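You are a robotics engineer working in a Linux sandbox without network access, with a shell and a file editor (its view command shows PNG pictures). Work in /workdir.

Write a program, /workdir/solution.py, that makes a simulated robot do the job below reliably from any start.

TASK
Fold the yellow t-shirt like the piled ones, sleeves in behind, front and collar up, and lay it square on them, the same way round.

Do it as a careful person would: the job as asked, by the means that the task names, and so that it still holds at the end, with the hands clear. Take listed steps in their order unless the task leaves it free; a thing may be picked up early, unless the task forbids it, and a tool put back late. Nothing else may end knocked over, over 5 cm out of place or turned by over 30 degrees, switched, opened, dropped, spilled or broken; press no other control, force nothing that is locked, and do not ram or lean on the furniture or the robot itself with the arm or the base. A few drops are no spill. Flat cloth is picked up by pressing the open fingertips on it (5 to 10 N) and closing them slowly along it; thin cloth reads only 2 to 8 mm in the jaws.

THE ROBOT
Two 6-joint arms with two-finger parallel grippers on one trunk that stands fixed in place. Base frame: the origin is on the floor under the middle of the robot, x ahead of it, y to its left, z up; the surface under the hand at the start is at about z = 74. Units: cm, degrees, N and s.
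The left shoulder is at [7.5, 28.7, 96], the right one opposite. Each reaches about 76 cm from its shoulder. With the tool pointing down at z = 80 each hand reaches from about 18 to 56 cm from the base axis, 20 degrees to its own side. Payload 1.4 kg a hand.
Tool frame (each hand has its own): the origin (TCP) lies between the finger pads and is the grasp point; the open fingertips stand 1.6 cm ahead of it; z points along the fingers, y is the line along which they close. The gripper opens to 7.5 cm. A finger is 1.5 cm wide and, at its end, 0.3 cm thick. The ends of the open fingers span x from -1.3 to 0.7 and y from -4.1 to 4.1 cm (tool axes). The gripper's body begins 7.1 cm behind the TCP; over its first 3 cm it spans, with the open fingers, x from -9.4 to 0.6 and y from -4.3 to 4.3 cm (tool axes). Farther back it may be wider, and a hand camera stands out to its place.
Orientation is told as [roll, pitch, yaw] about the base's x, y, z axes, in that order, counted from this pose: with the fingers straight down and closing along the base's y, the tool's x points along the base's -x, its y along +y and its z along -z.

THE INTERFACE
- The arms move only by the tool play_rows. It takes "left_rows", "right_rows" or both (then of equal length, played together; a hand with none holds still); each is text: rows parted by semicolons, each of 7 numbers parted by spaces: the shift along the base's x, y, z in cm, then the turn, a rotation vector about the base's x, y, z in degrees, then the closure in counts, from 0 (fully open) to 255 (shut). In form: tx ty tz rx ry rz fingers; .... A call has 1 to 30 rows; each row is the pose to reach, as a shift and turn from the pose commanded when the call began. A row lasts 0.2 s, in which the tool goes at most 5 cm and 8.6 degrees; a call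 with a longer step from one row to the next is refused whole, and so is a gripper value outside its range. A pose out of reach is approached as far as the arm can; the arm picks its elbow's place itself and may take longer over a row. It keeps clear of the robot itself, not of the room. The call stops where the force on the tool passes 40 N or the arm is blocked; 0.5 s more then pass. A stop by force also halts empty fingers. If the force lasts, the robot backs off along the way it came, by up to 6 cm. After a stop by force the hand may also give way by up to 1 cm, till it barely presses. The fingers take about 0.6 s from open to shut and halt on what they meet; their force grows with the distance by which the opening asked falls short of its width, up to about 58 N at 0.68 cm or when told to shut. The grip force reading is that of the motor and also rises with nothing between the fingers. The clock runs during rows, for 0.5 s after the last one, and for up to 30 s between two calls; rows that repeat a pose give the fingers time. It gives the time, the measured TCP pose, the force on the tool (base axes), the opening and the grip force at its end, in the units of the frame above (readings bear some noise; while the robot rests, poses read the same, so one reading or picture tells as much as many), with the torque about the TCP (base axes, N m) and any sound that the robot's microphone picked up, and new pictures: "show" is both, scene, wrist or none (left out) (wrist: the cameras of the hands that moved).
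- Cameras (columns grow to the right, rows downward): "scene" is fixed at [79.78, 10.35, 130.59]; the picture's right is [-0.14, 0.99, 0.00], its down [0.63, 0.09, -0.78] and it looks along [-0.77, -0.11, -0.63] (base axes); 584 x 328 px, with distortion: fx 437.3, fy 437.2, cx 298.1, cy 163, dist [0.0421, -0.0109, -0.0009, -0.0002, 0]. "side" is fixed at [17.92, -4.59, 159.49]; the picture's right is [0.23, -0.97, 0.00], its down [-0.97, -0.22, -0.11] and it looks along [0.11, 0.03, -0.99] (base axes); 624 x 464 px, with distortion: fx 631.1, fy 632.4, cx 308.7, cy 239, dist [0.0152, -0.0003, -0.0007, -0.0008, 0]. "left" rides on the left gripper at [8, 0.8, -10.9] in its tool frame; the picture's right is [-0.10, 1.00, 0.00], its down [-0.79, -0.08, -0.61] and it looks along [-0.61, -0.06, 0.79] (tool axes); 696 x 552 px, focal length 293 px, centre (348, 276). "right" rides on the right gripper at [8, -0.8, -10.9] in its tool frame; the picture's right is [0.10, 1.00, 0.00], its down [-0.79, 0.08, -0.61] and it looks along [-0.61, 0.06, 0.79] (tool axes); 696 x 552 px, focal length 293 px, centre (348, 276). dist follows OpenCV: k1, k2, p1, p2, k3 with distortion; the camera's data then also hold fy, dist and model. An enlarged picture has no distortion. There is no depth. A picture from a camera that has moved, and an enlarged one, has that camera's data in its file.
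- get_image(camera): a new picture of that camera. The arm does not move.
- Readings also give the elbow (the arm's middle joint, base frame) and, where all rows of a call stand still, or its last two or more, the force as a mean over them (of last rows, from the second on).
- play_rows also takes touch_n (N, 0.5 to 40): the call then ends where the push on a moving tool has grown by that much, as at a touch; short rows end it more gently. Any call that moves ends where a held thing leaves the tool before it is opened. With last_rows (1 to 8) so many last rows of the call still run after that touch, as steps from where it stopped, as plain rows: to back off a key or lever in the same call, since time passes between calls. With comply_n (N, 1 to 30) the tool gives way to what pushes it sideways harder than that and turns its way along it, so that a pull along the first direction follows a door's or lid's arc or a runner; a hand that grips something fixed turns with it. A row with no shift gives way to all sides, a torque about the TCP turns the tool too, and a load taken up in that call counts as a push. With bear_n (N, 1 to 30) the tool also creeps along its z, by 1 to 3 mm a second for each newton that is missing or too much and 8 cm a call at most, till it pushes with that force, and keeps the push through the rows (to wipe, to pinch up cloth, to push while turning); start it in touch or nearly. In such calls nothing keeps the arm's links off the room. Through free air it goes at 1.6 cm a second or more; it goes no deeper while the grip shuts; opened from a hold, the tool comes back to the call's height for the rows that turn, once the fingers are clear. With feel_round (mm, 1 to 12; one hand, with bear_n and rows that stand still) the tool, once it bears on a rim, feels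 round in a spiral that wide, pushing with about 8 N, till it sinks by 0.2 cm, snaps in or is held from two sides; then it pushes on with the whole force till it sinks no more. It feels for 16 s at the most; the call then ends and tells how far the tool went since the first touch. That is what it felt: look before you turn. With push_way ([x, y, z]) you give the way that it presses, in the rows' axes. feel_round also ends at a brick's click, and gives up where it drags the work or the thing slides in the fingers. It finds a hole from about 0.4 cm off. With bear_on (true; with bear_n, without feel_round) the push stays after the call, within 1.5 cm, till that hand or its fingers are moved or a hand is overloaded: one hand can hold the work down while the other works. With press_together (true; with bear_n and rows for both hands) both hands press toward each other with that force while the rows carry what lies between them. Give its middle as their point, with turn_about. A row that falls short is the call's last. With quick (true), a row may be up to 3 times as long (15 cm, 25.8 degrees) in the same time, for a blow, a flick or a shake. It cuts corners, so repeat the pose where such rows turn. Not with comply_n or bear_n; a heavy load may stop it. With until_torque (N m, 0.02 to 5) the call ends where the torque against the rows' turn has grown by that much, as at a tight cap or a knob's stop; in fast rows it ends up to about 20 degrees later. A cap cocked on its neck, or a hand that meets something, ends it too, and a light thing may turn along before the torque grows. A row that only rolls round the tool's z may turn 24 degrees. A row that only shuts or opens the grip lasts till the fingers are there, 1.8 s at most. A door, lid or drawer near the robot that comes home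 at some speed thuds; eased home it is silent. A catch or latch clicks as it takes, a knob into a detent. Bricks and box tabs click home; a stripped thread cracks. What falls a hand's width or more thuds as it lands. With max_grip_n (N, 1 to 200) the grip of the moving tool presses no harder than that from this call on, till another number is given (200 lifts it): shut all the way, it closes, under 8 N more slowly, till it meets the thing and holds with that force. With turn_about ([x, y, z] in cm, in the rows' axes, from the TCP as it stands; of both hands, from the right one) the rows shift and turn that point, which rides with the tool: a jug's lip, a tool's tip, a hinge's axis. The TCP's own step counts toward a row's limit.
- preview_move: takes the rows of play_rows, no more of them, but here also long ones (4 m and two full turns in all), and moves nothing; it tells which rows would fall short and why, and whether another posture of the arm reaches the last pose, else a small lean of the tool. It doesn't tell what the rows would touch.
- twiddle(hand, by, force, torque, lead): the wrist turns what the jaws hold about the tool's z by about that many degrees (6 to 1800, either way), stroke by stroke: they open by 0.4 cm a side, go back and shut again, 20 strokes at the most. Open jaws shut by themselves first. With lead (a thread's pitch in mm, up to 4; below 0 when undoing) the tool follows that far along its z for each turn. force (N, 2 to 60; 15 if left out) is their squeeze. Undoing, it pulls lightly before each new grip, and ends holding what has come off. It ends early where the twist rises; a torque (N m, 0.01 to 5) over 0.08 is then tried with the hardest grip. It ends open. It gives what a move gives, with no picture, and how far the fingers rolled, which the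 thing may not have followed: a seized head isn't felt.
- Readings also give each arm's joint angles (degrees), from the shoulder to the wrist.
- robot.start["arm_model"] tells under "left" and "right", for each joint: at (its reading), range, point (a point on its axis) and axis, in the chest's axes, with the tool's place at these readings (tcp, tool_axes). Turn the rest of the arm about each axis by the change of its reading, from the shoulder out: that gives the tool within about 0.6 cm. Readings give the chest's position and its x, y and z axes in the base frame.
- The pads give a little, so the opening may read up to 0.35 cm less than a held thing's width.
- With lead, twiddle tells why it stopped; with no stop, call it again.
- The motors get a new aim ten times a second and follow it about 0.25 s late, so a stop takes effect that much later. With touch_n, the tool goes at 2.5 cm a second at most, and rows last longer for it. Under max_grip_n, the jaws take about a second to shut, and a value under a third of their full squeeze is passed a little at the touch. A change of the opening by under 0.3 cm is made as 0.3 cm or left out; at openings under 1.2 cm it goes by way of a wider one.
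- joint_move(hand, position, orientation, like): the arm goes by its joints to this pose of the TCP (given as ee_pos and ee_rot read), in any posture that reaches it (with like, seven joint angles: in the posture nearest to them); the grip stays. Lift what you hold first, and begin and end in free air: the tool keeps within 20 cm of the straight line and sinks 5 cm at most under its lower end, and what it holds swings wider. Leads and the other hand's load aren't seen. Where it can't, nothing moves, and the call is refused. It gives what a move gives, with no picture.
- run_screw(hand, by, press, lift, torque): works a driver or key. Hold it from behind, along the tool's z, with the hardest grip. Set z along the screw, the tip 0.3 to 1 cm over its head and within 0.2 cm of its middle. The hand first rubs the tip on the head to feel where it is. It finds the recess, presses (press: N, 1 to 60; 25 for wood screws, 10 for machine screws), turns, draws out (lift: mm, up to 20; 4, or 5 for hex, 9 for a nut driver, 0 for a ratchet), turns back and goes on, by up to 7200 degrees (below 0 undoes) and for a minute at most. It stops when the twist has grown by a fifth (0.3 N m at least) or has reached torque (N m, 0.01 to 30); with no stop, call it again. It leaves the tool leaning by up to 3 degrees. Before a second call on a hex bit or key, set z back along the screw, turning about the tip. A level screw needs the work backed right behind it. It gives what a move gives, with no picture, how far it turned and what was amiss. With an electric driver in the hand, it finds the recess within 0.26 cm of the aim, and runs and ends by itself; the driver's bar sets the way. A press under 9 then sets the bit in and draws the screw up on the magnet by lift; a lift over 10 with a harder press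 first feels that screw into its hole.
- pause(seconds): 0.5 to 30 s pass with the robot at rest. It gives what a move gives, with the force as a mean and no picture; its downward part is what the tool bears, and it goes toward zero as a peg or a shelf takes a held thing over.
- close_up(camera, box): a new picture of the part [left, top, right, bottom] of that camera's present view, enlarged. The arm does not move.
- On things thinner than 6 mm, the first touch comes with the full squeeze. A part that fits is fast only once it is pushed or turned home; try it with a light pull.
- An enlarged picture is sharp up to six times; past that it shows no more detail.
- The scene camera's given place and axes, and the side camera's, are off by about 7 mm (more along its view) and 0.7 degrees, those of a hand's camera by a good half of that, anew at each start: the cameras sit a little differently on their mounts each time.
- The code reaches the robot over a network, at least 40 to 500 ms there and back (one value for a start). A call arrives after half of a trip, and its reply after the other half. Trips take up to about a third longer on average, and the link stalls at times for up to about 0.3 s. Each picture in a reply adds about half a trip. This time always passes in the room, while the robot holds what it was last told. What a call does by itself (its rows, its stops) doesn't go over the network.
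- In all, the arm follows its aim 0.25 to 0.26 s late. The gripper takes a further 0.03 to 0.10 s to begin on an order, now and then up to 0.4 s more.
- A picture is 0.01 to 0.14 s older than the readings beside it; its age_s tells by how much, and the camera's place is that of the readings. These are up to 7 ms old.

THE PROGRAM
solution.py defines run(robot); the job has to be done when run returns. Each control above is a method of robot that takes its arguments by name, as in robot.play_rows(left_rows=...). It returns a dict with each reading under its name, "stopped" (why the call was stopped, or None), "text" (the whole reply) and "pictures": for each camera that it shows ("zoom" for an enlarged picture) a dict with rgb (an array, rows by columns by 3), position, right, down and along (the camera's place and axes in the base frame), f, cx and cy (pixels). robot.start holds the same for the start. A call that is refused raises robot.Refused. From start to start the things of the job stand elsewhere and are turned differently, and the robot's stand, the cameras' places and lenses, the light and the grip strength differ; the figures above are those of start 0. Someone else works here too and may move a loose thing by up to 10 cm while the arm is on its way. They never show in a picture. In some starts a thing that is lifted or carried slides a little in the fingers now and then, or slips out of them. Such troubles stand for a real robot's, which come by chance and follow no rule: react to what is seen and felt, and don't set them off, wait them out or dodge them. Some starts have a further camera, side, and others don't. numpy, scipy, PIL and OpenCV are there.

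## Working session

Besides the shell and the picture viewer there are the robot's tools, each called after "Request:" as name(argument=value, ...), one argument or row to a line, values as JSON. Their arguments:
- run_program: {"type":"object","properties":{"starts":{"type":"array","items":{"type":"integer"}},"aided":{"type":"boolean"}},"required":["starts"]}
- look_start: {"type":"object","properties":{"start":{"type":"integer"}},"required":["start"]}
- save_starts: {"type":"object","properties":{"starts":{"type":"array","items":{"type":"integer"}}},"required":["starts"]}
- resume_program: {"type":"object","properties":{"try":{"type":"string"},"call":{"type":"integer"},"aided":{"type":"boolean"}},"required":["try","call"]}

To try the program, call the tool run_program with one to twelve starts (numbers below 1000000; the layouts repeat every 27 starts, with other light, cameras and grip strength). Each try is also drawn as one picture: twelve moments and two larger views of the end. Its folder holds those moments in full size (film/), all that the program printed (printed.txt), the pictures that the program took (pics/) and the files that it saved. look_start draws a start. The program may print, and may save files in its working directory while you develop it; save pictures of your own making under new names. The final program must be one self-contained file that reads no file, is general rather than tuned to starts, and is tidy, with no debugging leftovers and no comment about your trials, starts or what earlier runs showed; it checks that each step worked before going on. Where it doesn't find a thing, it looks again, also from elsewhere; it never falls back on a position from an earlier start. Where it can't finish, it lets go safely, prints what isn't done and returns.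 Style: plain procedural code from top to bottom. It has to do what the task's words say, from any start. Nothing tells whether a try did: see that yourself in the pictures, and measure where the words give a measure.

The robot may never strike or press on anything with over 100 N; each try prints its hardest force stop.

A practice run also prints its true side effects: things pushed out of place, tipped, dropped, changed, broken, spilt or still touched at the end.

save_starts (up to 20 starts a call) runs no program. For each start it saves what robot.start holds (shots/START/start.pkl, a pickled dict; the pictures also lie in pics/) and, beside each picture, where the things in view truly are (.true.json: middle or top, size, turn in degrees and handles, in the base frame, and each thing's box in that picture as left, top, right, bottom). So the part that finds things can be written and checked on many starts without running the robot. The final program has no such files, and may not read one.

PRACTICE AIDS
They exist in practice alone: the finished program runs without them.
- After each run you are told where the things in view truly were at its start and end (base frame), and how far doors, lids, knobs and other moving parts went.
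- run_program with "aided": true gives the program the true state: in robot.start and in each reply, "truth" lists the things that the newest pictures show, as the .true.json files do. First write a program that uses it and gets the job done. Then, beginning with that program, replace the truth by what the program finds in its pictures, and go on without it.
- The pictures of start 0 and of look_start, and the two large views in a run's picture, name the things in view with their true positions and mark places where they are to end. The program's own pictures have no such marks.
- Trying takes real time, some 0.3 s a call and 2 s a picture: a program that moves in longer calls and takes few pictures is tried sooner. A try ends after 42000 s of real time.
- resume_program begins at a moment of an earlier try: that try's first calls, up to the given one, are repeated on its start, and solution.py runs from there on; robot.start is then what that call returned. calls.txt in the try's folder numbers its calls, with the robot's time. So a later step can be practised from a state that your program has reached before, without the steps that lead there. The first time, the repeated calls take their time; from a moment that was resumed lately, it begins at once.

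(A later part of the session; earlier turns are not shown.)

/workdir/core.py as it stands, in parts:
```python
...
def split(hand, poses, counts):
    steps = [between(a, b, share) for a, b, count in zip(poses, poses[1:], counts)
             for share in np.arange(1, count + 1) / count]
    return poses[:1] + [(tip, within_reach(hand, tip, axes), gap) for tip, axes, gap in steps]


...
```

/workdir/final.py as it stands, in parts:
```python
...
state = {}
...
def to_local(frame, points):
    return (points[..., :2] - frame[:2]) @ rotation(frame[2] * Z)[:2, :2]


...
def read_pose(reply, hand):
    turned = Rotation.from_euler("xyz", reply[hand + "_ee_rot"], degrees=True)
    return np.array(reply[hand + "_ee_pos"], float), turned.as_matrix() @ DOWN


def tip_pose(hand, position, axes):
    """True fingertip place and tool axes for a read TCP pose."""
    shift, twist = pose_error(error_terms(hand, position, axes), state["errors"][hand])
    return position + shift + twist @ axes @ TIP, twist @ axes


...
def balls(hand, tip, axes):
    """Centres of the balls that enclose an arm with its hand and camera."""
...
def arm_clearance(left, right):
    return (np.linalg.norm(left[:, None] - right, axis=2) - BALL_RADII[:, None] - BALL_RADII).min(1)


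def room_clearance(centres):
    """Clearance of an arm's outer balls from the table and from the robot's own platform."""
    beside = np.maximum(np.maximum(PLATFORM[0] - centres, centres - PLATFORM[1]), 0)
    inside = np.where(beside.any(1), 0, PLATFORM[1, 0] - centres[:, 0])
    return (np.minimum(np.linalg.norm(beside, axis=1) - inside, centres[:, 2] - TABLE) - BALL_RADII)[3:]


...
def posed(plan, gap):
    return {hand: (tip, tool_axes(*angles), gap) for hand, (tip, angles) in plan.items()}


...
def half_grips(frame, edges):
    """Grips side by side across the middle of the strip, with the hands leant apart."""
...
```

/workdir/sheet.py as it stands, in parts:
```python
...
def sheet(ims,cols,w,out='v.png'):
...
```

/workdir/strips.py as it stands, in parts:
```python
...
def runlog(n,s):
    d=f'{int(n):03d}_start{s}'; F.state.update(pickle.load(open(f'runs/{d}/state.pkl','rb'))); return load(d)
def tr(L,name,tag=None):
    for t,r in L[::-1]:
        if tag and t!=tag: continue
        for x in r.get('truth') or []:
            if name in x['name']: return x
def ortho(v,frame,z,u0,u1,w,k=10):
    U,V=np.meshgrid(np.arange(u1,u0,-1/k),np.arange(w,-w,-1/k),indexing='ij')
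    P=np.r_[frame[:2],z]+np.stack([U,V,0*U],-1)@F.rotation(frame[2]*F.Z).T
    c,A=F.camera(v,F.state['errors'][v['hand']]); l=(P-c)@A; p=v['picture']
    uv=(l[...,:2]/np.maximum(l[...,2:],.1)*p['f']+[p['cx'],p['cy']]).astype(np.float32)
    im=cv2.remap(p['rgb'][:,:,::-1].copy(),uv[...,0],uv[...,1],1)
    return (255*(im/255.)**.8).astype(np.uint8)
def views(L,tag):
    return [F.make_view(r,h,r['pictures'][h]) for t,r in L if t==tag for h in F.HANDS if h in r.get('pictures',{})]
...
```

Request:
run_program(
  starts=[1012,1007,1018,1019,1009,1003,1005,1010,1013,1016,1020,1022],
  aided=true,
)

```text
start 1012: the program ran to its end; ended at 227 s after 121 calls; force stops 0; side effects: none; picture: runs/030_start1012/film.png
truly, at the start (base frame, cm): yellow t-shirt middle [41.1, 5.0, 74.2], its own corners (two of the hem, then the upper outer ends) [[20.5, 20.0, 74.2], [20.7, -10.2, 74.2], [51.3, -18.0, 74.3], [51.0, 28.1, 74.3]], the middle of its top edge [59.1, 5.1, 74.2], 100% lying open; folded blue t-shirt middle [25.2, -32.8, 77.0], turned -84.0 degrees; folded red t-shirt middle [25.8, -32.0, 75.0], turned -87.0 degrees
truly, at the end (base frame, cm): yellow t-shirt middle [29.4, -33.1, 79.5], its own corners (two of the hem, then the upper outer ends) [[34.1, -27.0, 79.0], [37.2, -33.8, 78.5], [33.6, -30.6, 78.3], [34.1, -38.3, 80.1]], the middle of its top edge [39.2, -33.2, 76.6], 26% lying open; folded blue t-shirt middle [28.6, -32.8, 77.0], turned -84.0 degrees; folded red t-shirt middle [29.1, -32.1, 75.0], turned -87.0 degrees; washing basket middle [46.8, 49.8, 77.5], turned -90.0 degrees
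The folded t-shirt measures 18.1 by 17.6 cm; its edges are up to 1.9 cm off the pile's.

start 1007: the program ran to its end; ended at 258 s after 139 calls; force stops 0; side effects: none; picture: runs/030_start1007/film.png
truly, at the start (base frame, cm): yellow t-shirt middle [41.8, -1.7, 74.2], its own corners (two of the hem, then the upper outer ends) [[23.0, 15.4, 74.2], [19.8, -14.6, 74.2], [49.4, -25.7, 74.3], [54.2, 20.1, 74.3]], the middle of its top edge [59.7, -3.6, 74.2], 100% lying open; folded blue t-shirt middle [38.2, -43.9, 77.0], turned -56.0 degrees; folded red t-shirt middle [38.2, -43.5, 75.0], turned -59.0 degrees
truly, at the end (base frame, cm): yellow t-shirt middle [39.7, -43.9, 79.6], its own corners (two of the hem, then the upper outer ends) [[42.6, -37.9, 78.9], [47.4, -42.9, 78.5], [43.4, -39.4, 78.2], [45.8, -42.4, 79.3]], the middle of its top edge [48.2, -39.3, 77.0], 28% lying open; folded blue t-shirt middle [38.7, -43.9, 77.0], turned -55.0 degrees; folded red t-shirt middle [38.9, -43.8, 75.0], turned -58.0 degrees; washing basket middle [51.8, 39.8, 77.5], turned -90.0 degrees
The folded t-shirt measures 19.2 by 19.5 cm; its edges are up to 2.8 cm off the pile's.
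Not done: the t-shirt doesn't lie square on the pile.

start 1018: the program ran to its end; ended at 199 s after 120 calls; force stops 0; side effects: none; picture: runs/030_start1018/film.png
truly, at the start (base frame, cm): yellow t-shirt middle [41.2, 10.0, 74.2], its own corners (two of the hem, then the upper outer ends) [[18.0, 20.5, 74.2], [24.2, -8.9, 74.2], [55.8, -10.4, 74.3], [46.3, 34.6, 74.3]], the middle of its top edge [58.8, 13.7, 74.2], 100% lying open; folded blue t-shirt middle [32.9, -33.1, 77.0], turned -52.0 degrees; folded red t-shirt middle [32.8, -32.9, 75.0], turned -55.0 degrees; washing basket middle [46.8, 49.8, 77.5], turned -90.0 degrees
truly, at the end (base frame, cm): yellow t-shirt middle [35.4, -33.5, 79.6], its own corners (two of the hem, then the upper outer ends) [[38.4, -28.8, 79.2], [44.0, -31.9, 78.7], [38.5, -32.4, 78.8], [41.8, -30.9, 79.5]], the middle of its top edge [43.2, -27.8, 78.2], 29% lying open; folded blue t-shirt middle [35.0, -33.3, 77.0], turned -52.0 degrees; folded red t-shirt middle [34.9, -33.1, 75.0], turned -55.0 degrees; washing basket middle [46.8, 49.8, 77.5], turned -90.0 degrees
The folded t-shirt measures 19.6 by 19.4 cm; its edges are up to 1.7 cm off the pile's.

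start 1019: the program ran to its end; ended at 229 s after 142 calls; force stops 0; side effects: none; picture: runs/030_start1019/film.png
truly, at the start (base frame, cm): yellow t-shirt middle [42.3, 14.3, 74.2], its own corners (two of the hem, then the upper outer ends) [[20.1, 26.8, 74.2], [23.7, -3.1, 74.2], [55.0, -7.4, 74.3], [49.6, 38.3, 74.3]], the middle of its top edge [60.2, 16.4, 74.2], 100% lying open; folded blue t-shirt middle [33.5, -26.7, 77.0], turned -121.0 degrees; folded red t-shirt middle [33.6, -26.2, 75.0], turned -124.0 degrees
truly, at the end (base frame, cm): yellow t-shirt middle [31.1, -23.3, 78.9], its own corners (two of the hem, then the upper outer ends) [[40.2, -24.5, 78.6], [37.0, -28.4, 78.6], [33.7, -24.7, 79.3], [31.7, -28.5, 80.8]], the middle of its top edge [39.2, -28.1, 78.2], 25% lying open; folded blue t-shirt middle [35.2, -27.4, 77.0], turned -126.0 degrees; folded red t-shirt middle [34.5, -26.5, 75.0], turned -126.0 degrees
The folded t-shirt measures 20.2 by 19.7 cm; its edges are up to 2.1 cm off the pile's.

start 1009: the program ran to its end; ended at 282 s after 139 calls; force stops 0; side effects: none; picture: runs/030_start1009/film.png
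truly, at the start (base frame, cm): yellow t-shirt middle [53.3, 0.3, 74.2], its own corners (two of the hem, then the upper outer ends) [[32.7, 15.2, 74.2], [32.9, -14.9, 74.2], [63.5, -22.6, 74.3], [63.2, 23.4, 74.3]], the middle of its top edge [71.3, 0.4, 74.2], 100% lying open; folded blue t-shirt middle [36.1, -40.7, 77.0], turned -90.0 degrees; folded red t-shirt middle [36.6, -40.2, 75.0], turned -93.0 degrees
truly, at the end (base frame, cm): yellow t-shirt middle [35.4, -40.7, 79.4], its own corners (two of the hem, then the upper outer ends) [[43.8, -39.2, 78.8], [41.7, -45.9, 78.9], [40.6, -40.3, 79.1], [40.4, -41.6, 80.6]], the middle of its top edge [44.3, -41.8, 78.3], 29% lying open; folded blue t-shirt middle [35.9, -41.1, 77.0], turned -94.0 degrees; folded red t-shirt middle [36.7, -40.5, 75.0], turned -95.0 degrees; washing basket middle [56.8, 44.8, 77.5], turned -90.0 degrees
The folded t-shirt measures 19.9 by 20.1 cm; its edges are up to 1.8 cm off the pile's.

start 1003: the program ran to its end; ended at 294 s after 156 calls; force stops 0; side effects: none; picture: runs/030_start1003/film.png
truly, at the start (base frame, cm): yellow t-shirt middle [46.0, 11.1, 74.2], its own corners (two of the hem, then the upper outer ends) [[23.5, 23.0, 74.2], [27.9, -6.8, 74.2], [59.3, -10.2, 74.3], [52.6, 35.3, 74.3]], the middle of its top edge [63.8, 13.7, 74.2], 100% lying open; folded blue t-shirt middle [42.8, -34.1, 77.0], turned -79.0 degrees; folded red t-shirt middle [43.2, -33.1, 75.0], turned -82.0 degrees; washing basket middle [56.8, 49.8, 77.5], turned -90.0 degrees
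truly, at the end (base frame, cm): yellow t-shirt middle [41.7, -33.3, 79.5], its own corners (two of the hem, then the upper outer ends) [[47.2, -29.3, 78.8], [50.5, -35.5, 79.2], [46.0, -31.9, 79.1], [48.7, -35.4, 80.2]], the middle of its top edge [51.6, -31.7, 78.8], 27% lying open; folded blue t-shirt middle [42.9, -33.8, 77.0], turned -78.0 degrees; folded red t-shirt middle [43.4, -33.4, 75.0], turned -81.0 degrees; washing basket middle [56.8, 49.8, 77.5], turned -90.0 degrees
The folded t-shirt measures 19.4 by 18.5 cm; its edges are up to 1.6 cm off the pile's.

start 1005: the program ran to its end; ended at 215 s after 128 calls; force stops 0; side effects: none; picture: runs/030_start1005/film.png
truly, at the start (base frame, cm): yellow t-shirt middle [38.2, 2.5, 74.2], its own corners (two of the hem, then the upper outer ends) [[18.4, 18.5, 74.2], [17.0, -11.6, 74.2], [47.1, -21.0, 74.3], [49.4, 25.0, 74.3]], the middle of its top edge [56.2, 1.6, 74.2], 100% lying open; folded blue t-shirt middle [39.5, -39.1, 77.0], turned -89.0 degrees; folded red t-shirt middle [40.2, -38.6, 75.0], turned -92.0 degrees; washing basket middle [51.8, 44.8, 77.5], turned -90.0 degrees
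truly, at the end (base frame, cm): yellow t-shirt middle [38.9, -39.0, 79.4], its own corners (two of the hem, then the upper outer ends) [[44.2, -37.3, 78.7], [45.3, -43.4, 78.5], [44.6, -39.6, 78.2], [44.3, -43.0, 79.7]], the middle of its top edge [49.5, -39.5, 78.1], 28% lying open; folded blue t-shirt middle [39.4, -39.4, 77.0], turned -95.0 degrees; folded red t-shirt middle [40.2, -38.8, 75.0], turned -95.0 degrees; washing basket middle [51.8, 44.8, 77.5], turned -90.0 degrees
The folded t-shirt measures 19.9 by 18.2 cm; its edges are up to 1.2 cm off the pile's.

start 1010: the program ran to its end; ended at 257 s after 129 calls; force stops 0; side effects: none; picture: runs/030_start1010/film.png
truly, at the start (base frame, cm): yellow t-shirt middle [41.3, -1.8, 74.2], its own corners (two of the hem, then the upper outer ends) [[19.3, 11.0, 74.2], [22.5, -18.9, 74.2], [53.7, -23.6, 74.3], [48.9, 22.2, 74.3]], the middle of its top edge [59.2, 0.2, 74.2], 100% lying open; folded blue t-shirt middle [32.7, -44.8, 77.0], turned -96.0 degrees; folded red t-shirt middle [33.2, -44.4, 75.0], turned -98.0 degrees
truly, at the end (base frame, cm): yellow t-shirt middle [32.3, -45.5, 79.7], its own corners (two of the hem, then the upper outer ends) [[41.1, -44.4, 78.8], [40.1, -48.7, 78.8], [38.4, -43.0, 79.0], [35.3, -51.3, 80.4]], the middle of its top edge [41.3, -47.3, 78.2], 24% lying open; folded blue t-shirt middle [33.0, -44.9, 77.0], turned -98.0 degrees; folded red t-shirt middle [33.4, -44.8, 75.0], turned -101.0 degrees; washing basket middle [51.8, 39.8, 77.5], turned -90.0 degrees
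The folded t-shirt measures 19.1 by 17.3 cm; its edges are up to 1.5 cm off the pile's.

start 1013: the program ran to its end; ended at 263 s after 129 calls; force stops 0; side effects: none; picture: runs/030_start1013/film.png
truly, at the start (base frame, cm): yellow t-shirt middle [40.9, 3.6, 74.2], its own corners (two of the hem, then the upper outer ends) [[17.3, 13.1, 74.2], [24.8, -16.1, 74.2], [56.4, -16.2, 74.3], [44.9, 28.4, 74.3]], the middle of its top edge [58.3, 8.1, 74.2], 100% lying open; folded blue t-shirt middle [36.4, -40.0, 77.0], turned -117.0 degrees; folded red t-shirt middle [36.6, -39.8, 75.0], turned -120.0 degrees; washing basket middle [46.8, 44.8, 77.5], turned -90.0 degrees
truly, at the end (base frame, cm): yellow t-shirt middle [36.2, -40.1, 79.6], its own corners (two of the hem, then the upper outer ends) [[42.3, -43.6, 78.7], [41.5, -44.9, 79.2], [41.2, -42.1, 79.2], [38.5, -46.3, 80.8]], the middle of its top edge [45.1, -44.5, 78.2], 27% lying open; folded blue t-shirt middle [36.9, -40.3, 77.0], turned -120.0 degrees; folded red t-shirt middle [37.0, -40.2, 75.0], turned -123.0 degrees; washing basket middle [46.8, 44.8, 77.5], turned -90.0 degrees
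The folded t-shirt measures 19.8 by 18.1 cm; its edges are up to 0.8 cm off the pile's.

start 1016: the program ran to its end; ended at 309 s after 156 calls; force stops 0; side effects: none; picture: runs/030_start1016/film.png
truly, at the start (base frame, cm): yellow t-shirt middle [43.7, 5.1, 74.2], its own corners (two of the hem, then the upper outer ends) [[24.7, 22.0, 74.2], [21.8, -8.0, 74.2], [51.5, -18.8, 74.3], [55.9, 27.0, 74.3]], the middle of its top edge [61.6, 3.3, 74.2], 100% lying open; folded blue t-shirt middle [34.4, -38.4, 77.0], turned -92.0 degrees; folded red t-shirt middle [35.0, -37.9, 75.0], turned -94.0 degrees; washing basket middle [51.8, 44.8, 77.5], turned -90.0 degrees
truly, at the end (base frame, cm): yellow t-shirt middle [32.5, -37.3, 79.3], its own corners (two of the hem, then the upper outer ends) [[37.6, -37.4, 78.3], [38.7, -40.1, 78.5], [37.2, -36.1, 79.0], [36.6, -42.3, 80.4]], the middle of its top edge [42.9, -37.8, 78.8], 26% lying open; folded blue t-shirt middle [36.4, -38.0, 77.0], turned -94.0 degrees; folded red t-shirt middle [36.6, -37.8, 75.0], turned -95.0 degrees; washing basket middle [51.8, 44.8, 77.5], turned -90.0 degrees
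The folded t-shirt measures 19.8 by 17.1 cm; its edges are up to 0.9 cm off the pile's.

start 1020: the program ran to its end; ended at 256 s after 130 calls; force stops 0; side effects: none; picture: runs/030_start1020/film.png
truly, at the start (base frame, cm): yellow t-shirt middle [42.0, -1.2, 74.2], its own corners (two of the hem, then the upper outer ends) [[18.6, 9.0, 74.2], [25.3, -20.4, 74.2], [56.9, -21.4, 74.3], [46.7, 23.5, 74.3]], the middle of its top edge [59.5, 2.8, 74.2], 100% lying open; folded blue t-shirt middle [40.1, -42.6, 77.0], turned -119.0 degrees; folded red t-shirt middle [40.3, -42.3, 75.0], turned -121.0 degrees; washing basket middle [51.8, 39.8, 77.5], turned -90.0 degrees
truly, at the end (base frame, cm): yellow t-shirt middle [39.9, -42.4, 79.3], its own corners (two of the hem, then the upper outer ends) [[49.3, -43.1, 78.1], [44.9, -51.1, 78.7], [42.6, -47.0, 79.1], [43.4, -47.1, 80.0]], the middle of its top edge [47.7, -47.2, 77.5], 28% lying open; folded blue t-shirt middle [37.9, -43.5, 77.0], turned -114.0 degrees; folded red t-shirt middle [39.7, -42.9, 75.0], turned -122.0 degrees; washing basket middle [51.8, 39.8, 77.5], turned -90.0 degrees
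The folded t-shirt measures 18.8 by 18.9 cm; its edges are up to 1.4 cm off the pile's.

start 1022: the program ran to its end; ended at 196 s after 108 calls; force stops 0; side effects: none; picture: runs/030_start1022/film.png
truly, at the start (base frame, cm): yellow t-shirt middle [43.9, 8.2, 74.2], its own corners (two of the hem, then the upper outer ends) [[22.3, 21.7, 74.2], [24.6, -8.3, 74.2], [55.7, -13.9, 74.3], [52.2, 32.0, 74.3]], the middle of its top edge [61.8, 9.6, 74.2], 100% lying open; folded blue t-shirt middle [40.2, -34.3, 77.0], turned -80.0 degrees; folded red t-shirt middle [40.7, -33.4, 75.0], turned -83.0 degrees; washing basket middle [51.8, 49.8, 77.5], turned -90.0 degrees
truly, at the end (base frame, cm): yellow t-shirt middle [39.7, -34.2, 79.8], its own corners (two of the hem, then the upper outer ends) [[45.2, -30.7, 78.5], [48.2, -36.9, 79.0], [44.6, -33.1, 78.6], [46.0, -36.2, 80.0]], the middle of its top edge [50.0, -34.2, 78.6], 27% lying open; folded blue t-shirt middle [40.2, -34.3, 77.0], turned -80.0 degrees; folded red t-shirt middle [40.7, -33.4, 75.0], turned -83.0 degrees; washing basket middle [51.8, 49.8, 77.5], turned -90.0 degrees
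The folded t-shirt measures 19.4 by 18.0 cm; its edges are up to 1.0 cm off the pile's.
```

```bash
cd /workdir; grep -h "^patted\|^laid2" runs/030_start{1003,1016,1019}/trace.txt | sed 's/.own_corners.*//' | cut -c1-200;  grep "^slid\|^top\|^pilefit\|^laid" runs/030_start1020/trace.txt | cut -c1-220; grep -h -A1 "slide1" runs/030_start1020/trace.txt | cut -c1-150; cat > l12.py <<'E'
import sys,glob
from strips import *
ims=[]
for s in sys.argv[2].split(','):
    L=runlog(sys.argv[1],s); B=tr(L,'blue','hang1'); f=np.r_[B['centre'][:2],B['yaw']+90]
    for t in sys.argv[3].split(','):
        t,h=t.split(':'); v=[v for v in views(L,t) if v['hand'][0]==h][-1]
        if len(sys.argv)>4: im=v['picture']['rgb'][...,::-1].copy()
        else: im=ortho(v,f,79.5,-14,14,14,10); cv2.rectangle(im,(140-90,140-100),(140+90,140+100),(0,255,0),1)
        ims.append((im,f'{s} {t} {h}'))
c=len(sys.argv[3].split(',')); c*=2 if c<4 else 1; sheet.sheet(ims,c,1600//c)
E
python3 l12.py 30 1012,1007,1018,1019 hang1:l,laid1:l,laid1:r,after3:r raw
```

```text
laid2 {'centre': [41.0, -30.2, 79.6], 'corners': [[33.3, -23.9, 79.1], [35.3, -38.2, 80.8], [51.4, -37.0, 78.8], [47.2, -19.7, 78.8]], 'top_z': 82.3, 
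patted {'centre': [41.1, -30.0, 79.5], 'corners': [[31.3, -24.7, 79.1], [34.1, -38.9, 79.1], [51.6, -37.0, 78.9], [47.9, -19.7, 78.3]], 'top_z': 81.8, 
laid2 {'centre': [33.7, -35.1, 79.7], 'corners': [[26.9, -27.9, 81.5], [27.4, -41.8, 80.7], [43.8, -42.8, 79.1], [42.6, -26.2, 78.7]], 'top_z': 82.1, 
patted {'centre': [32.1, -34.6, 79.3], 'corners': [[23.6, -27.1, 77.6], [23.7, -40.8, 77.6], [41.9, -42.9, 79.0], [41.9, -26.3, 78.6]], 'top_z': 81.8, 
laid2 {'centre': [33.1, -25.8, 79.7], 'corners': [[23.9, -30.2, 81.8], [37.7, -37.1, 79.3], [44.7, -22.1, 78.7], [30.6, -15.8, 81.6]], 'top_z': 83.0, 
patted {'centre': [31.1, -23.3, 78.9], 'corners': [[20.3, -26.6, 77.2], [35.1, -34.8, 79.7], [42.9, -20.4, 78.4], [28.9, -13.1, 75.3]], 'top_z': 81.8, 
pilefit [ 40.13 -42.04 -27.06] 0.23
pilefit [ 39.64 -42.72 -27.68] 0.23
slide [ 39.64 -42.72 -27.68] [ 41.76 -30.91   7.32] -1 true [ 40.1 -42.6  77.  -29. ] [ 40.3 -42.3  75.  -31. ]
pilefit [ 41.26 -31.2   17.5 ] 0.21
slid [ 1.62 11.52 45.18] true [ 41.8 -31.3  77.   16. ] [ 42.3 -30.8  75.   12. ]
laid1 {'centre': [41.0, -31.6, 79.6], 'corners': [[32.4, -25.9, 79.3], [36.8, -41.2, 80.9], [51.9, -36.5, 79.2], [46.0, -19.9, 79.0]], 'top_z': 82.1, 'own_corners': [[47.6, -25.0, 78.2], [49.7, -33.3, 78.8], [45.6, -33.2
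laid2 {'centre': [41.2, -31.5, 79.4], 'corners': [[32.6, -25.8, 79.4], [37.3, -41.4, 80.0], [52.4, -35.8, 79.7], [46.2, -20.1, 78.6]], 'top_z': 82.1, 'own_corners': [[47.9, -24.9, 78.2], [51.0, -33.6, 78.8], [46.4, -32.6
slide [ 41.26 -31.2   17.5 ] [ 39.64 -42.72 -27.68] 1.0 true [ 40.8 -33.7  77.   24. ] [ 42.  -31.4  75.   15. ]
top [ 40.05 -42.14 -27.6 ] true [ 37.9 -43.5  77.  -24. ] [ 39.7 -42.9  75.  -32. ]
#121 [slide1] play_rows n=7 t=234.9 real=3401
    r tip=[ 40.93 -16.36  84.69] rot=[-23.7  -4.5   3.8] F=[-4.3, -3.4, 1.1] gap=1.3 g=0.0
#122 [slide1] play_rows n=6 t=236.9 real=3405
    r tip=[ 41.2  -18.47  75.01] rot=[-24.8  -3.6   1.6] F=[-0.4, 0.1, 0.5] gap=0.42 g=0.1
#123 [slide1] play_rows n=21 t=242.0 real=3535
    r tip=[ 47.58 -36.74  74.8 ] rot=[-23.5  -5.6 -40.4] F=[-5.6, 0.8, 2.2] gap=0.4 g=0.0
#124 [slide1] play_rows n=5 t=243.9 real=3577
    r tip=[ 49.78 -32.14  84.3 ] rot=[-22.9 -12.4 -24.1] F=[0.3, 0.7, -1.7] gap=0.42 g=0.2
```

View /workdir/v.png

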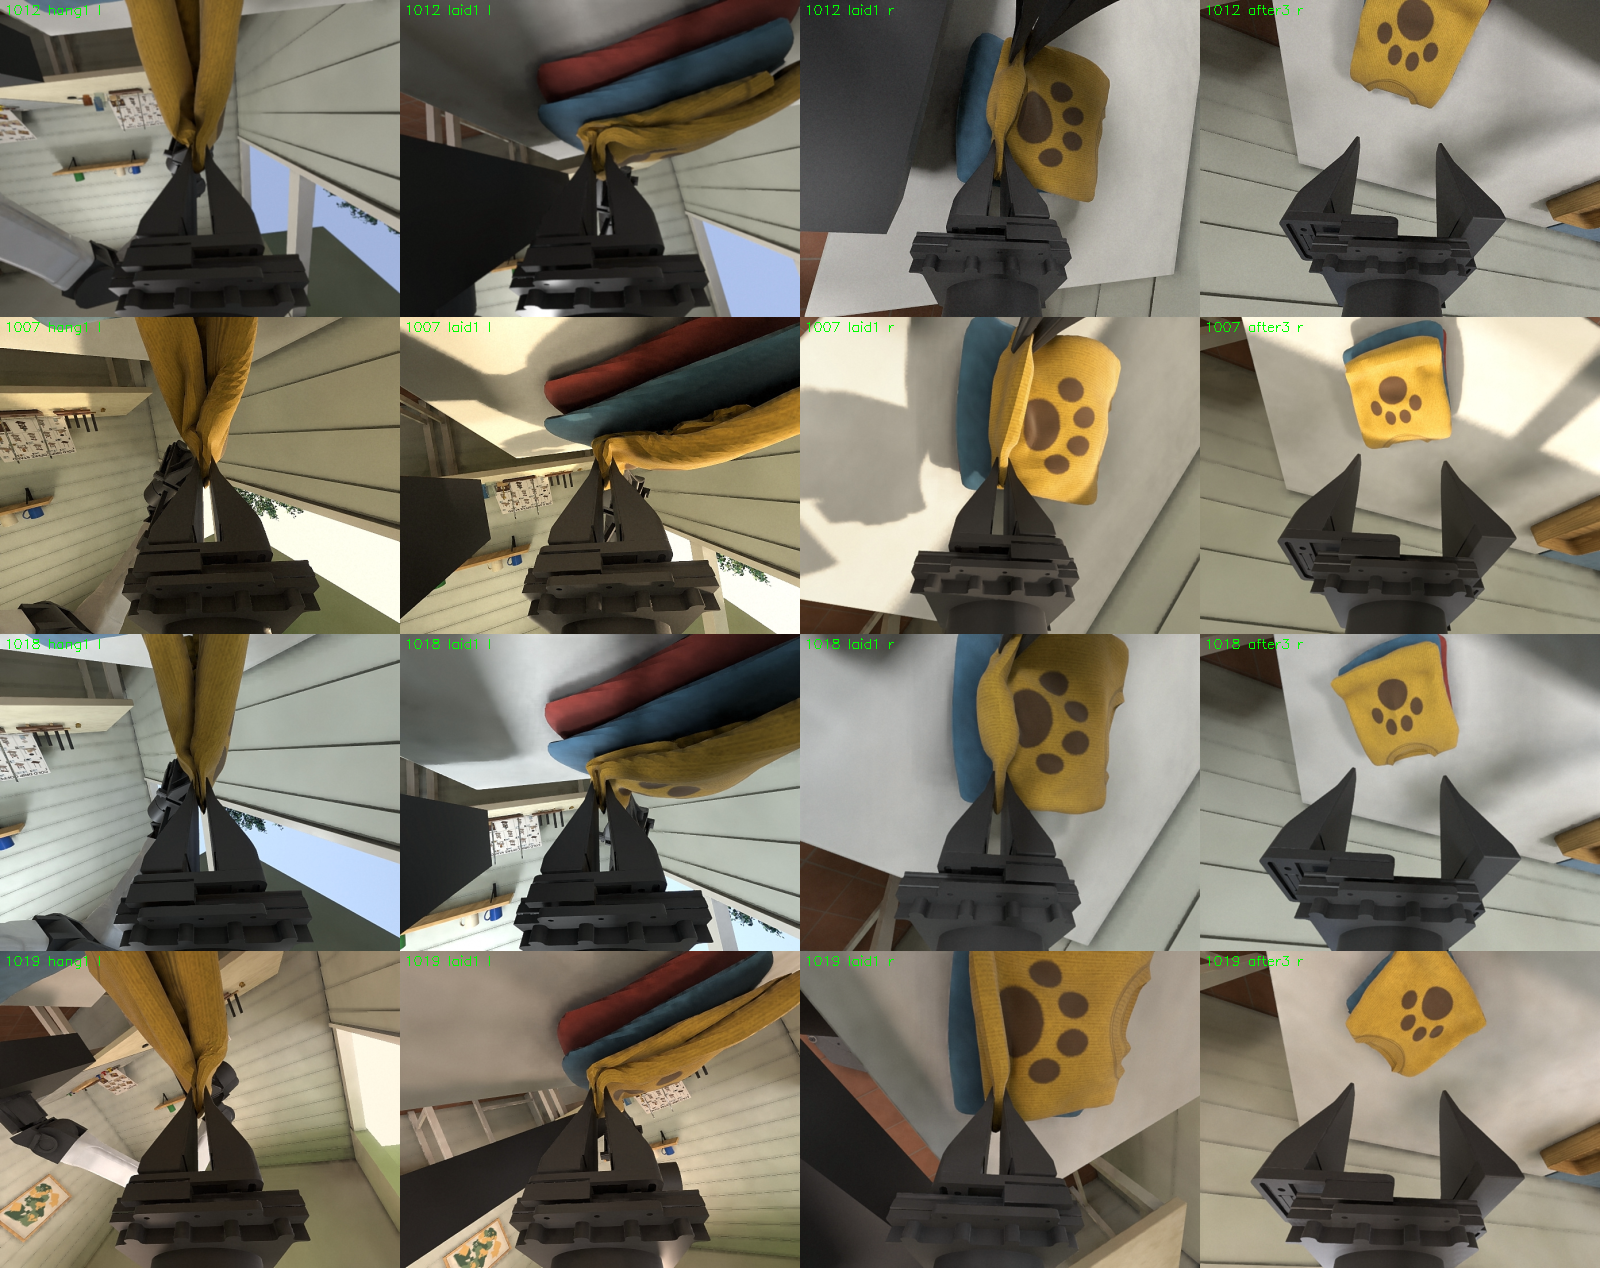

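```bash
cd /workdir; cat > bmv.py <<'E'
import sys,glob
from strips import *
np.set_printoptions(precision=1,suppress=True,linewidth=220)
for d in [d for a in sys.argv[1:] for d in sorted(glob.glob(f'runs/{int(a):03d}_start*'))]:
    n,s=re.findall(r'\d+',d); L=runlog(n,s); prev=None; on=False; out=''
    for t,r in L:
        on|=t=='hover3'
        if t in('pat','slide1'): break
        for x in r.get('truth') or []:
            if 'blue' in x['name'] and on:
                p=np.r_[x['centre'][:2],x['yaw']]
                if prev is not None and abs((p-prev)/[1,1,5]).max()>.25: out+=f' {t}{p-prev}'
                prev=p
    if out: print(n,s,out)
E
python3 bmv.py 27 28 30; grep -A2 "way3_[345]\|\[hang\|\[laid\|open3" runs/030_start1020/trace.txt | grep -v "^--\|^lay\|^laid\|^hang" | cut -c1-130 | head -64;  python3 l12.py 30 1020 hang1:r,laid1:l,laid1:r,hang2:r,laid2:l,laid2:r raw
```

```text
030 1020  pinch3[-0.9 -1.5  8. ] way3_1[-0.1 -0.6 -1. ]
#89 [hang1] pause n=0 t=185.0 real=2065
    l tip=[ 50.13 -22.81  96.82] rot=[ 12.9 -73.2 -87.1] F=[-5.07, 3.9, -1.04] gap=0.68 g=46.6
    r tip=[ 53.23 -32.81  96.39] rot=[ 38.4  37.  -61.7] F=[-5.53, 5.68, -0.58] gap=0.6 g=33.6
#93 [way3_3] play_rows n=8 t=189.6 real=2237
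    l tip=[ 40.46 -26.11  87.67] rot=[  29.6  -69.7 -101.9] F=[1.3, -1.5, 2.3] gap=0.68 g=46.8
    r tip=[ 43.9  -35.71  87.65] rot=[ 29.2  40.2 -60.9] F=[0.0, 2.7, 1.7] gap=0.57 g=33.4
#94 [way3_3] play_rows n=7 t=191.8 real=2350
    l tip=[ 32.75 -29.28  80.64] rot=[ 29.1 -43.7 -94. ] F=[-0.7, 6.4, 2.9] gap=0.65 g=46.5
    r tip=[ 35.66 -38.32  79.93] rot=[ 22.2  24.4 -63.1] F=[3.1, -2.0, -2.0] gap=0.57 g=33.5
#95 [laid1] pause n=0 t=194.1 real=2477
    l tip=[ 32.71 -29.08  80.54] rot=[ 28.8 -43.1 -93.5] F=[-1.37, 6.07, 2.71] gap=0.65 g=46.6
    r tip=[ 35.75 -38.36  79.85] rot=[ 22.2  23.9 -63.2] F=[2.4, -1.89, -1.36] gap=0.57 g=33.0
#99 [way3_4] play_rows n=6 t=198.2 real=2672
    l tip=[ 41.52 -25.47  87.75] rot=[ 24.1 -62.5 -95.3] F=[2.9, -5.9, -1.2] gap=0.65 g=46.8
    r tip=[ 43.92 -35.75  87.56] rot=[ 24.4  35.6 -62.3] F=[1.6, 1.2, -1.5] gap=0.57 g=32.6
#100 [way3_4] play_rows n=6 t=200.2 real=2766
    l tip=[ 50.57 -22.97  97.  ] rot=[ 12.2 -65.8 -84.8] F=[-4.9, 4.3, -2.1] gap=0.65 g=46.4
    r tip=[ 53.15 -33.2   95.92] rot=[ 33.9  31.1 -64. ] F=[1.5, 0.8, 0.1] gap=0.57 g=32.8
#101 [hang2] pause n=0 t=202.6 real=2853
    l tip=[ 50.41 -22.89  96.75] rot=[ 10.5 -65.2 -83.5] F=[-6.5, 4.6, -2.05] gap=0.65 g=46.1
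    r tip=[ 53.13 -33.14  95.89] rot=[ 33.6  31.5 -64.4] F=[2.42, -0.31, 0.64] gap=0.57 g=32.9
#105 [way3_5] play_rows n=8 t=206.9 real=2994
    l tip=[ 40.49 -26.02  87.31] rot=[ 22.9 -62.6 -94.7] F=[1.3, -1.6, -0.2] gap=0.65 g=46.5
    r tip=[ 44.   -35.73  87.7 ] rot=[ 24.5  36.1 -62.7] F=[0.9, 2.5, 1.6] gap=0.57 g=33.3
#106 [way3_5] play_rows n=7 t=209.1 real=3071
    l tip=[ 32.76 -29.13  80.56] rot=[ 29.  -43.2 -93.7] F=[-2.0, 6.2, 3.4] gap=0.65 g=45.7
    r tip=[ 35.68 -38.33  79.73] rot=[ 22.   24.7 -64. ] F=[3.0, -1.2, -0.7] gap=0.57 g=33.6
#107 [laid2] pause n=0 t=211.4 real=3155
    l tip=[ 32.76 -29.11  80.54] rot=[ 29.  -43.2 -93.5] F=[-1.06, 5.27, 2.67] gap=0.65 g=46.6
    r tip=[ 35.74 -38.43  79.68] rot=[ 22.1  24.5 -64. ] F=[2.82, -1.16, -1.09] gap=0.57 g=33.0
#111 [open3] play_rows n=6 t=215.1 real=3325
    l tip=[ 31.7  -27.68  81.86] rot=[ 27.8 -41.1 -92.7] F=[2.8, -7.0, -0.9] gap=3.52 g=0.0
    r tip=[ 35.73 -39.38  82.13] rot=[ 21.8  22.8 -63.8] F=[2.0, -0.4, -1.7] gap=3.55 g=0.0
#112 [open3] play_rows n=4 t=216.7 real=3365
    l tip=[ 33.6  -24.42  90.54] rot=[ 28.3 -41.9 -91.8] F=[1.4, -4.4, 0.8] gap=3.83 g=0.0
    r tip=[ 37.32 -43.03  90.26] rot=[ 22.1  22.  -63.7] F=[-0.8, 2.0, -0.9] gap=3.85 g=0.0
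```

View /workdir/v.png

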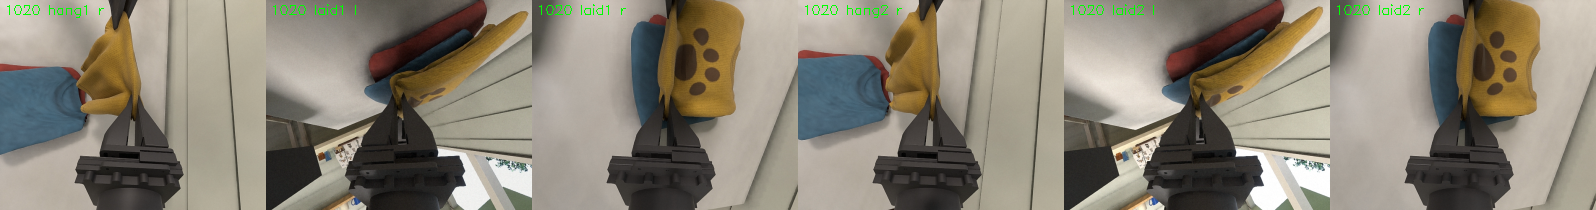

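```bash
cd /workdir; grep -A2 "hover3\|pinch3\|way3_1\|^grips\|^located" runs/030_start1020/trace.txt | grep -v "^--\|^lay\|l tip\|\[pile\|\[hover[12]" | cut -c1-150 | tail -26; cat > pcl.py <<'E'
"""Least clearance of the hands' bodies from the pile, by step, from logged readings."""
import sys,glob
from strips import *
BOX=np.array([(x,y,z) for x in(-9.4,-6,-3,.6) for y in(-4.3,0,4.3) for z in(-7.1,-10.1)])
for d in [d for a in sys.argv[1:] for d in sorted(glob.glob(f'runs/{int(a):03d}_start*'))]:
    n,s=re.findall(r'\d+',d); L=runlog(n,s); B=None; res={}
    for t,r in L:
        for x in r.get('truth') or []:
            if 'blue' in x['name']: B=np.r_[x['centre'][:2],x['yaw']+90]
        if B is None or 'left_ee_pos' not in r or t in('start','slide1','slide-1','pat','draw'): continue
        for h in F.HANDS:
            tip,A=F.tip_pose(h,*F.read_pose(r,h)); P=tip-A@F.TIP+BOX@A.T; C=F.balls(h,tip,A)
            for pts,rad,k in((P,0,'b'),(C,F.BALL_RADII,'o')):
                q=np.c_[abs(F.to_local(B,pts))-[9.9,9],pts[:,2]-78]; c=(np.linalg.norm(np.maximum(q,0),axis=1)+np.minimum(q.max(1),0)-rad)
                if k=='o': c=c[:-1]
                key=t+h[0]+k+(str(c.argmin()) if k=='o' else ''); res[key]=min(res.get(key,9),c.min())
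    print(n,s,' '.join(f'{k}:{v:.1f}' for k,v in res.items() if v<1.5))
E
python3 pcl.py 30 28 27
```

```text
grips ('right', 'left') {'right': array([14.,  0.,  9.]), 'left': array([ 11.,  -0., -41.])} [13.83 34.62  7.16] 1.897789437729784
located [ 23.07 -11.07  12.5 ] [-7.49, 30.0] 0.41 other 7.2
grips ('left', 'right') {'left': array([ 12.,  -0., -13.]), 'right': array([12.,  0., 12.])} [ 12.29 -26.54   3.86] 1.858928290965763
located [ 23.58 -10.4   13.23] [-7.05, 8.29] 0.78 other 5.7
pilefit [ 40.13 -42.04 -27.06] 0.23
grips ('right', 'left') {'left': array([-79.,  -0., -41.]), 'right': array([-79.,   0.,  27.])} None None
#76 [hover3] play_rows n=16 t=158.6 real=1321
    r tip=[ 42.5  -10.71  81.78] rot=[  2.9  24.7 -77.4] F=[-0.5, -1.5, 1.3] gap=7.45 g=0.1
#77 [hover3] pause n=0 t=160.9 real=1324
    r tip=[ 42.67 -10.64  81.77] rot=[  2.9  25.  -78. ] F=[-1.25, -0.7, 1.48] gap=7.45 g=0.0
#79 [hover3] play_rows n=8 t=163.9 real=1330
    r tip=[ 42.71 -10.44  78.82] rot=[  2.8  25.  -78.1] F=[0.2, -0.2, 1.2] gap=7.45 g=0.1
#80 [hover3] pause n=0 t=165.2 real=1332
    r tip=[ 42.68 -10.42  78.77] rot=[  2.8  25.  -78.1] F=[0.23, -0.27, 1.48] gap=7.45 g=0.0
#81 [pinch3] play_rows n=4 t=166.9 real=1348
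    r tip=[ 42.5  -10.21  75.47] rot=[  1.9  25.9 -79. ] F=[-1.7, 1.3, 4.2] gap=7.45 g=0.0
#82 [pinch3] play_rows n=4 t=169.0 real=1423
    r tip=[ 42.66 -10.01  74.97] rot=[  2.6  26.3 -78.7] F=[-0.85, 0.74, 6.65] gap=7.08 g=0.1
#83 [pinch3] play_rows n=4 t=170.6 real=1498
    r tip=[42.75 -9.82 74.66] rot=[  2.9  27.4 -78.5] F=[-1.95, 0.04, 7.52] gap=7.05 g=0.3
#84 [pinch3] play_rows n=1 t=174.2 real=1657
    r tip=[42.81 -9.44 74.55] rot=[  3.5  28.9 -78. ] F=[-2.2, -1.9, 11.6] gap=0.6 g=34.6
#85 [way3_1] play_rows n=6 t=176.3 real=1747
    r tip=[ 42.81 -10.66  84.33] rot=[  2.4  40.4 -78.2] F=[0.2, 2.6, -1.5] gap=0.6 g=34.0
#86 [way3_1] play_rows n=6 t=178.4 real=1831
    r tip=[ 42.77 -10.9   96.12] rot=[  1.9  53.  -77.4] F=[-0.9, 4.2, -1.9] gap=0.6 g=34.1
030 1003 pinch3ro10:1.0
030 1005 
030 1007 pinch3rb:0.7 pinch3ro10:0.5
030 1009 
030 1010 
030 1012 
030 1013 
030 1016 
030 1018 
030 1019 
030 1020 pinch3rb:-0.5 pinch3ro9:0.2 pinch3ro10:-0.1
030 1022 
028 0 
028 13 
028 16 pinch3rb:0.6 pinch3ro10:-0.4
028 18 
028 19 
028 2 
028 20 
028 24 
028 26 pinch3ro9:1.5
028 3 
028 8 pinch3rb:0.8 pinch3ro10:0.8
028 9 
027 1 
027 12 
027 15 pinch3rb:-0.6 pinch3ro10:-0.0
027 16 pinch3rb:0.9 pinch3ro10:0.0
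027 19 
027 2 
027 22 
027 25 pinch3ro9:1.5
027 3 
027 5 
027 7 
027 8 pinch3ro10:0.6
```

```bash
cd /workdir; cat > hg.py <<'E'
import sys,glob
from strips import *
np.set_printoptions(precision=1,suppress=True,linewidth=220)
BOX=np.array([(x,y,z) for x in(-9.4,-6,-3,.6) for y in(-4.3,0,4.3) for z in(-7.1,-10.1)])
for a in sys.argv[1:]:
    n,s=a.split(':'); L=runlog(n,s); T=open(f'runs/{int(n):03d}_start{s}/trace.txt').read()
    l=re.findall(r'located \[(.*?)\] \[(.*?)\]',T)[-1]; fr=np.array(l[0].split(),float); e=[float(x) for x in l[1].split(',')]
    g=F.half_grips(fr,{-1:-e[0],1:e[1]})['pinch']; P=F.posed(g,0); C=[F.balls(h,*P[h][:2]) for h in F.HANDS]
    tip,A,_=P['right']; pts=tip-A@F.TIP+BOX@A.T; q=np.c_[abs(F.to_local(F.state['pile'],pts))-[9.9,9],pts[:,2]-78]; c=(np.linalg.norm(np.maximum(q,0),axis=1)+np.minimum(q.max(1),0))
    R=[r for t,r in L if t=='pinch3']; act=[[F.Rotation.from_matrix(F.tip_pose(h,*F.read_pose(r,h))[1]@F.DOWN).as_euler('ZXY',degrees=True)[2] for h in F.HANDS] for r in(R[0],R[-1])]
    z=[[F.tip_pose(h,*F.read_pose(r,h))[0][2] for h in F.HANDS] for r in(R[-1],)]
    print(a,F.state['pile'],g['right'][0],g['left'][1],g['right'][1],f'arm {F.arm_clearance(*C).min():.1f} room {F.room_clearance(C[0]).min():.1f} box {c.min():.1f}',np.ravel(act),np.ravel(z))
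E
python3 hg.py 30:1020 30:1007 30:1003 28:16 28:8 27:15 28:26 30:1012 28:9; grep -h "would meet\|itself\|other arm" runs/0{27,28,30}*/trace.txt | cut -c1-200 | sort | uniq -c | head
```

```text
30:1020 [ 41.3 -31.2  17.5] [ 42.8 -10.2  74.8] [-78.8  -0.  -41. ] [-78.8   0.   26.9] arm 5.3 room 2.6 box 0.3 [-41.   27.3 -44.1  30.4] [74.8 74.6]
30:1007 [ 34.5 -37.2  35.7] [38.9 -9.8 74.8] [-96.2  -0.  -39.6] [-93.4  -0.   32.5] arm 5.4 room 2.7 box 1.8 [-39.7  31.9 -42.3  36.9] [75.  74.4]
30:1003 [ 42.2 -30.6  11.2] [48.6 -5.9 74.8] [-82.1   0.  -42.1] [-82.1   0.   28.2] arm 5.2 room 2.3 box 1.7 [-42.6  27.8 -45.3  32.3] [75.  74.5]
28:16 [ 30.9 -30.1  21.6] [37.7 -5.7 74.8] [-89.5   0.  -41.1] [-88.3  -0.   30.1] arm 5.3 room 2.6 box 1.0 [-40.2  30.7 -42.8  35.2] [75.  74.6]
28:8 [ 33.7 -37.5  34.4] [38.3 -9.9 74.8] [-96.1  -0.  -39.2] [-92.9  -0.   33.4] arm 5.4 room 2.7 box 1.7 [-39.7  32.3 -42.2  37.6] [74.9 74.5]
27:15 [ 36.3 -37.7  28. ] [ 39.2 -14.7  74.8] [-86.3  -0.  -40.6] [-86.2   0.   26.5] arm 5.3 room 2.6 box 0.4 [-40.9  26.  -43.8  30.1] [75.1 74.4]
28:26 [ 36.1 -38.   22.7] [ 38.2 -10.9  74.8] [-89.6  -0.  -43.7] [-89.6   0.   30.3] arm 5.1 room 1.9 box 2.5 [-43.6  29.7 -46.8  34.3] [74.9 74.8]
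30:1012 [ 28.6 -33.3   5.5] [39.7 -5.7 74.8] [-92.1  -0.  -39.4] [-87.6  -0.   34.7] arm 5.4 room 2.7 box 3.5 [-40.   34.1 -42.   39. ] [75.3 74.6]
28:9 [ 40.1 -31.6   6.8] [38.1 -5.6 74.8] [-87.5   0.  -43.7] [-87.4  -0.   30.3] arm 5.2 room 1.9 box 3.6 [-44.   30.4 -46.4  35. ] [75.1 74.6]
      1     ! left hand out of reach, approached as far as the arm can: row 1 (row 1: the arm would meet the robot's body; short by 0.3 cm and 2.0 degrees)
      1     ! left hand out of reach, approached as far as the arm can: row 2 (row 2: the arm would meet the robot's body; short by 1.0 cm and 5.0 degrees)
      1     ! left hand out of reach, approached as far as the arm can: row 6 (row 6: the arm would meet the robot's body; short by 0.3 cm and 4.0 degrees)
      1     ! right hand out of reach, approached as far as the arm can: row 1 (row 1: the arm would meet the robot's body; short by 0.3 cm and 2.0 degrees)
      2     ! right hand out of reach, approached as far as the arm can: row 2 (row 2: the arm would meet the robot's body; short by 0.8 cm and 5.0 degrees)
      1     ! right hand out of reach, approached as far as the arm can: row 2 (row 2: the arm would meet the robot's body; short by 0.8 cm and 6.0 degrees)
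      1     ! right hand out of reach, approached as far as the arm can: row 5 (row 5: the arm would meet the robot's body; short by 0.4 cm and 1.0 degrees)
      1     ! right hand out of reach, approached as far as the arm can: row 6 (row 6: the arm would meet the robot's body; short by 1.3 cm and 4.0 degrees)
      1     ! right hand out of reach, approached as far as the arm can: row 7 (row 7: the arm would meet the robot's body; short by 0.4 cm and 1.0 degrees)
```

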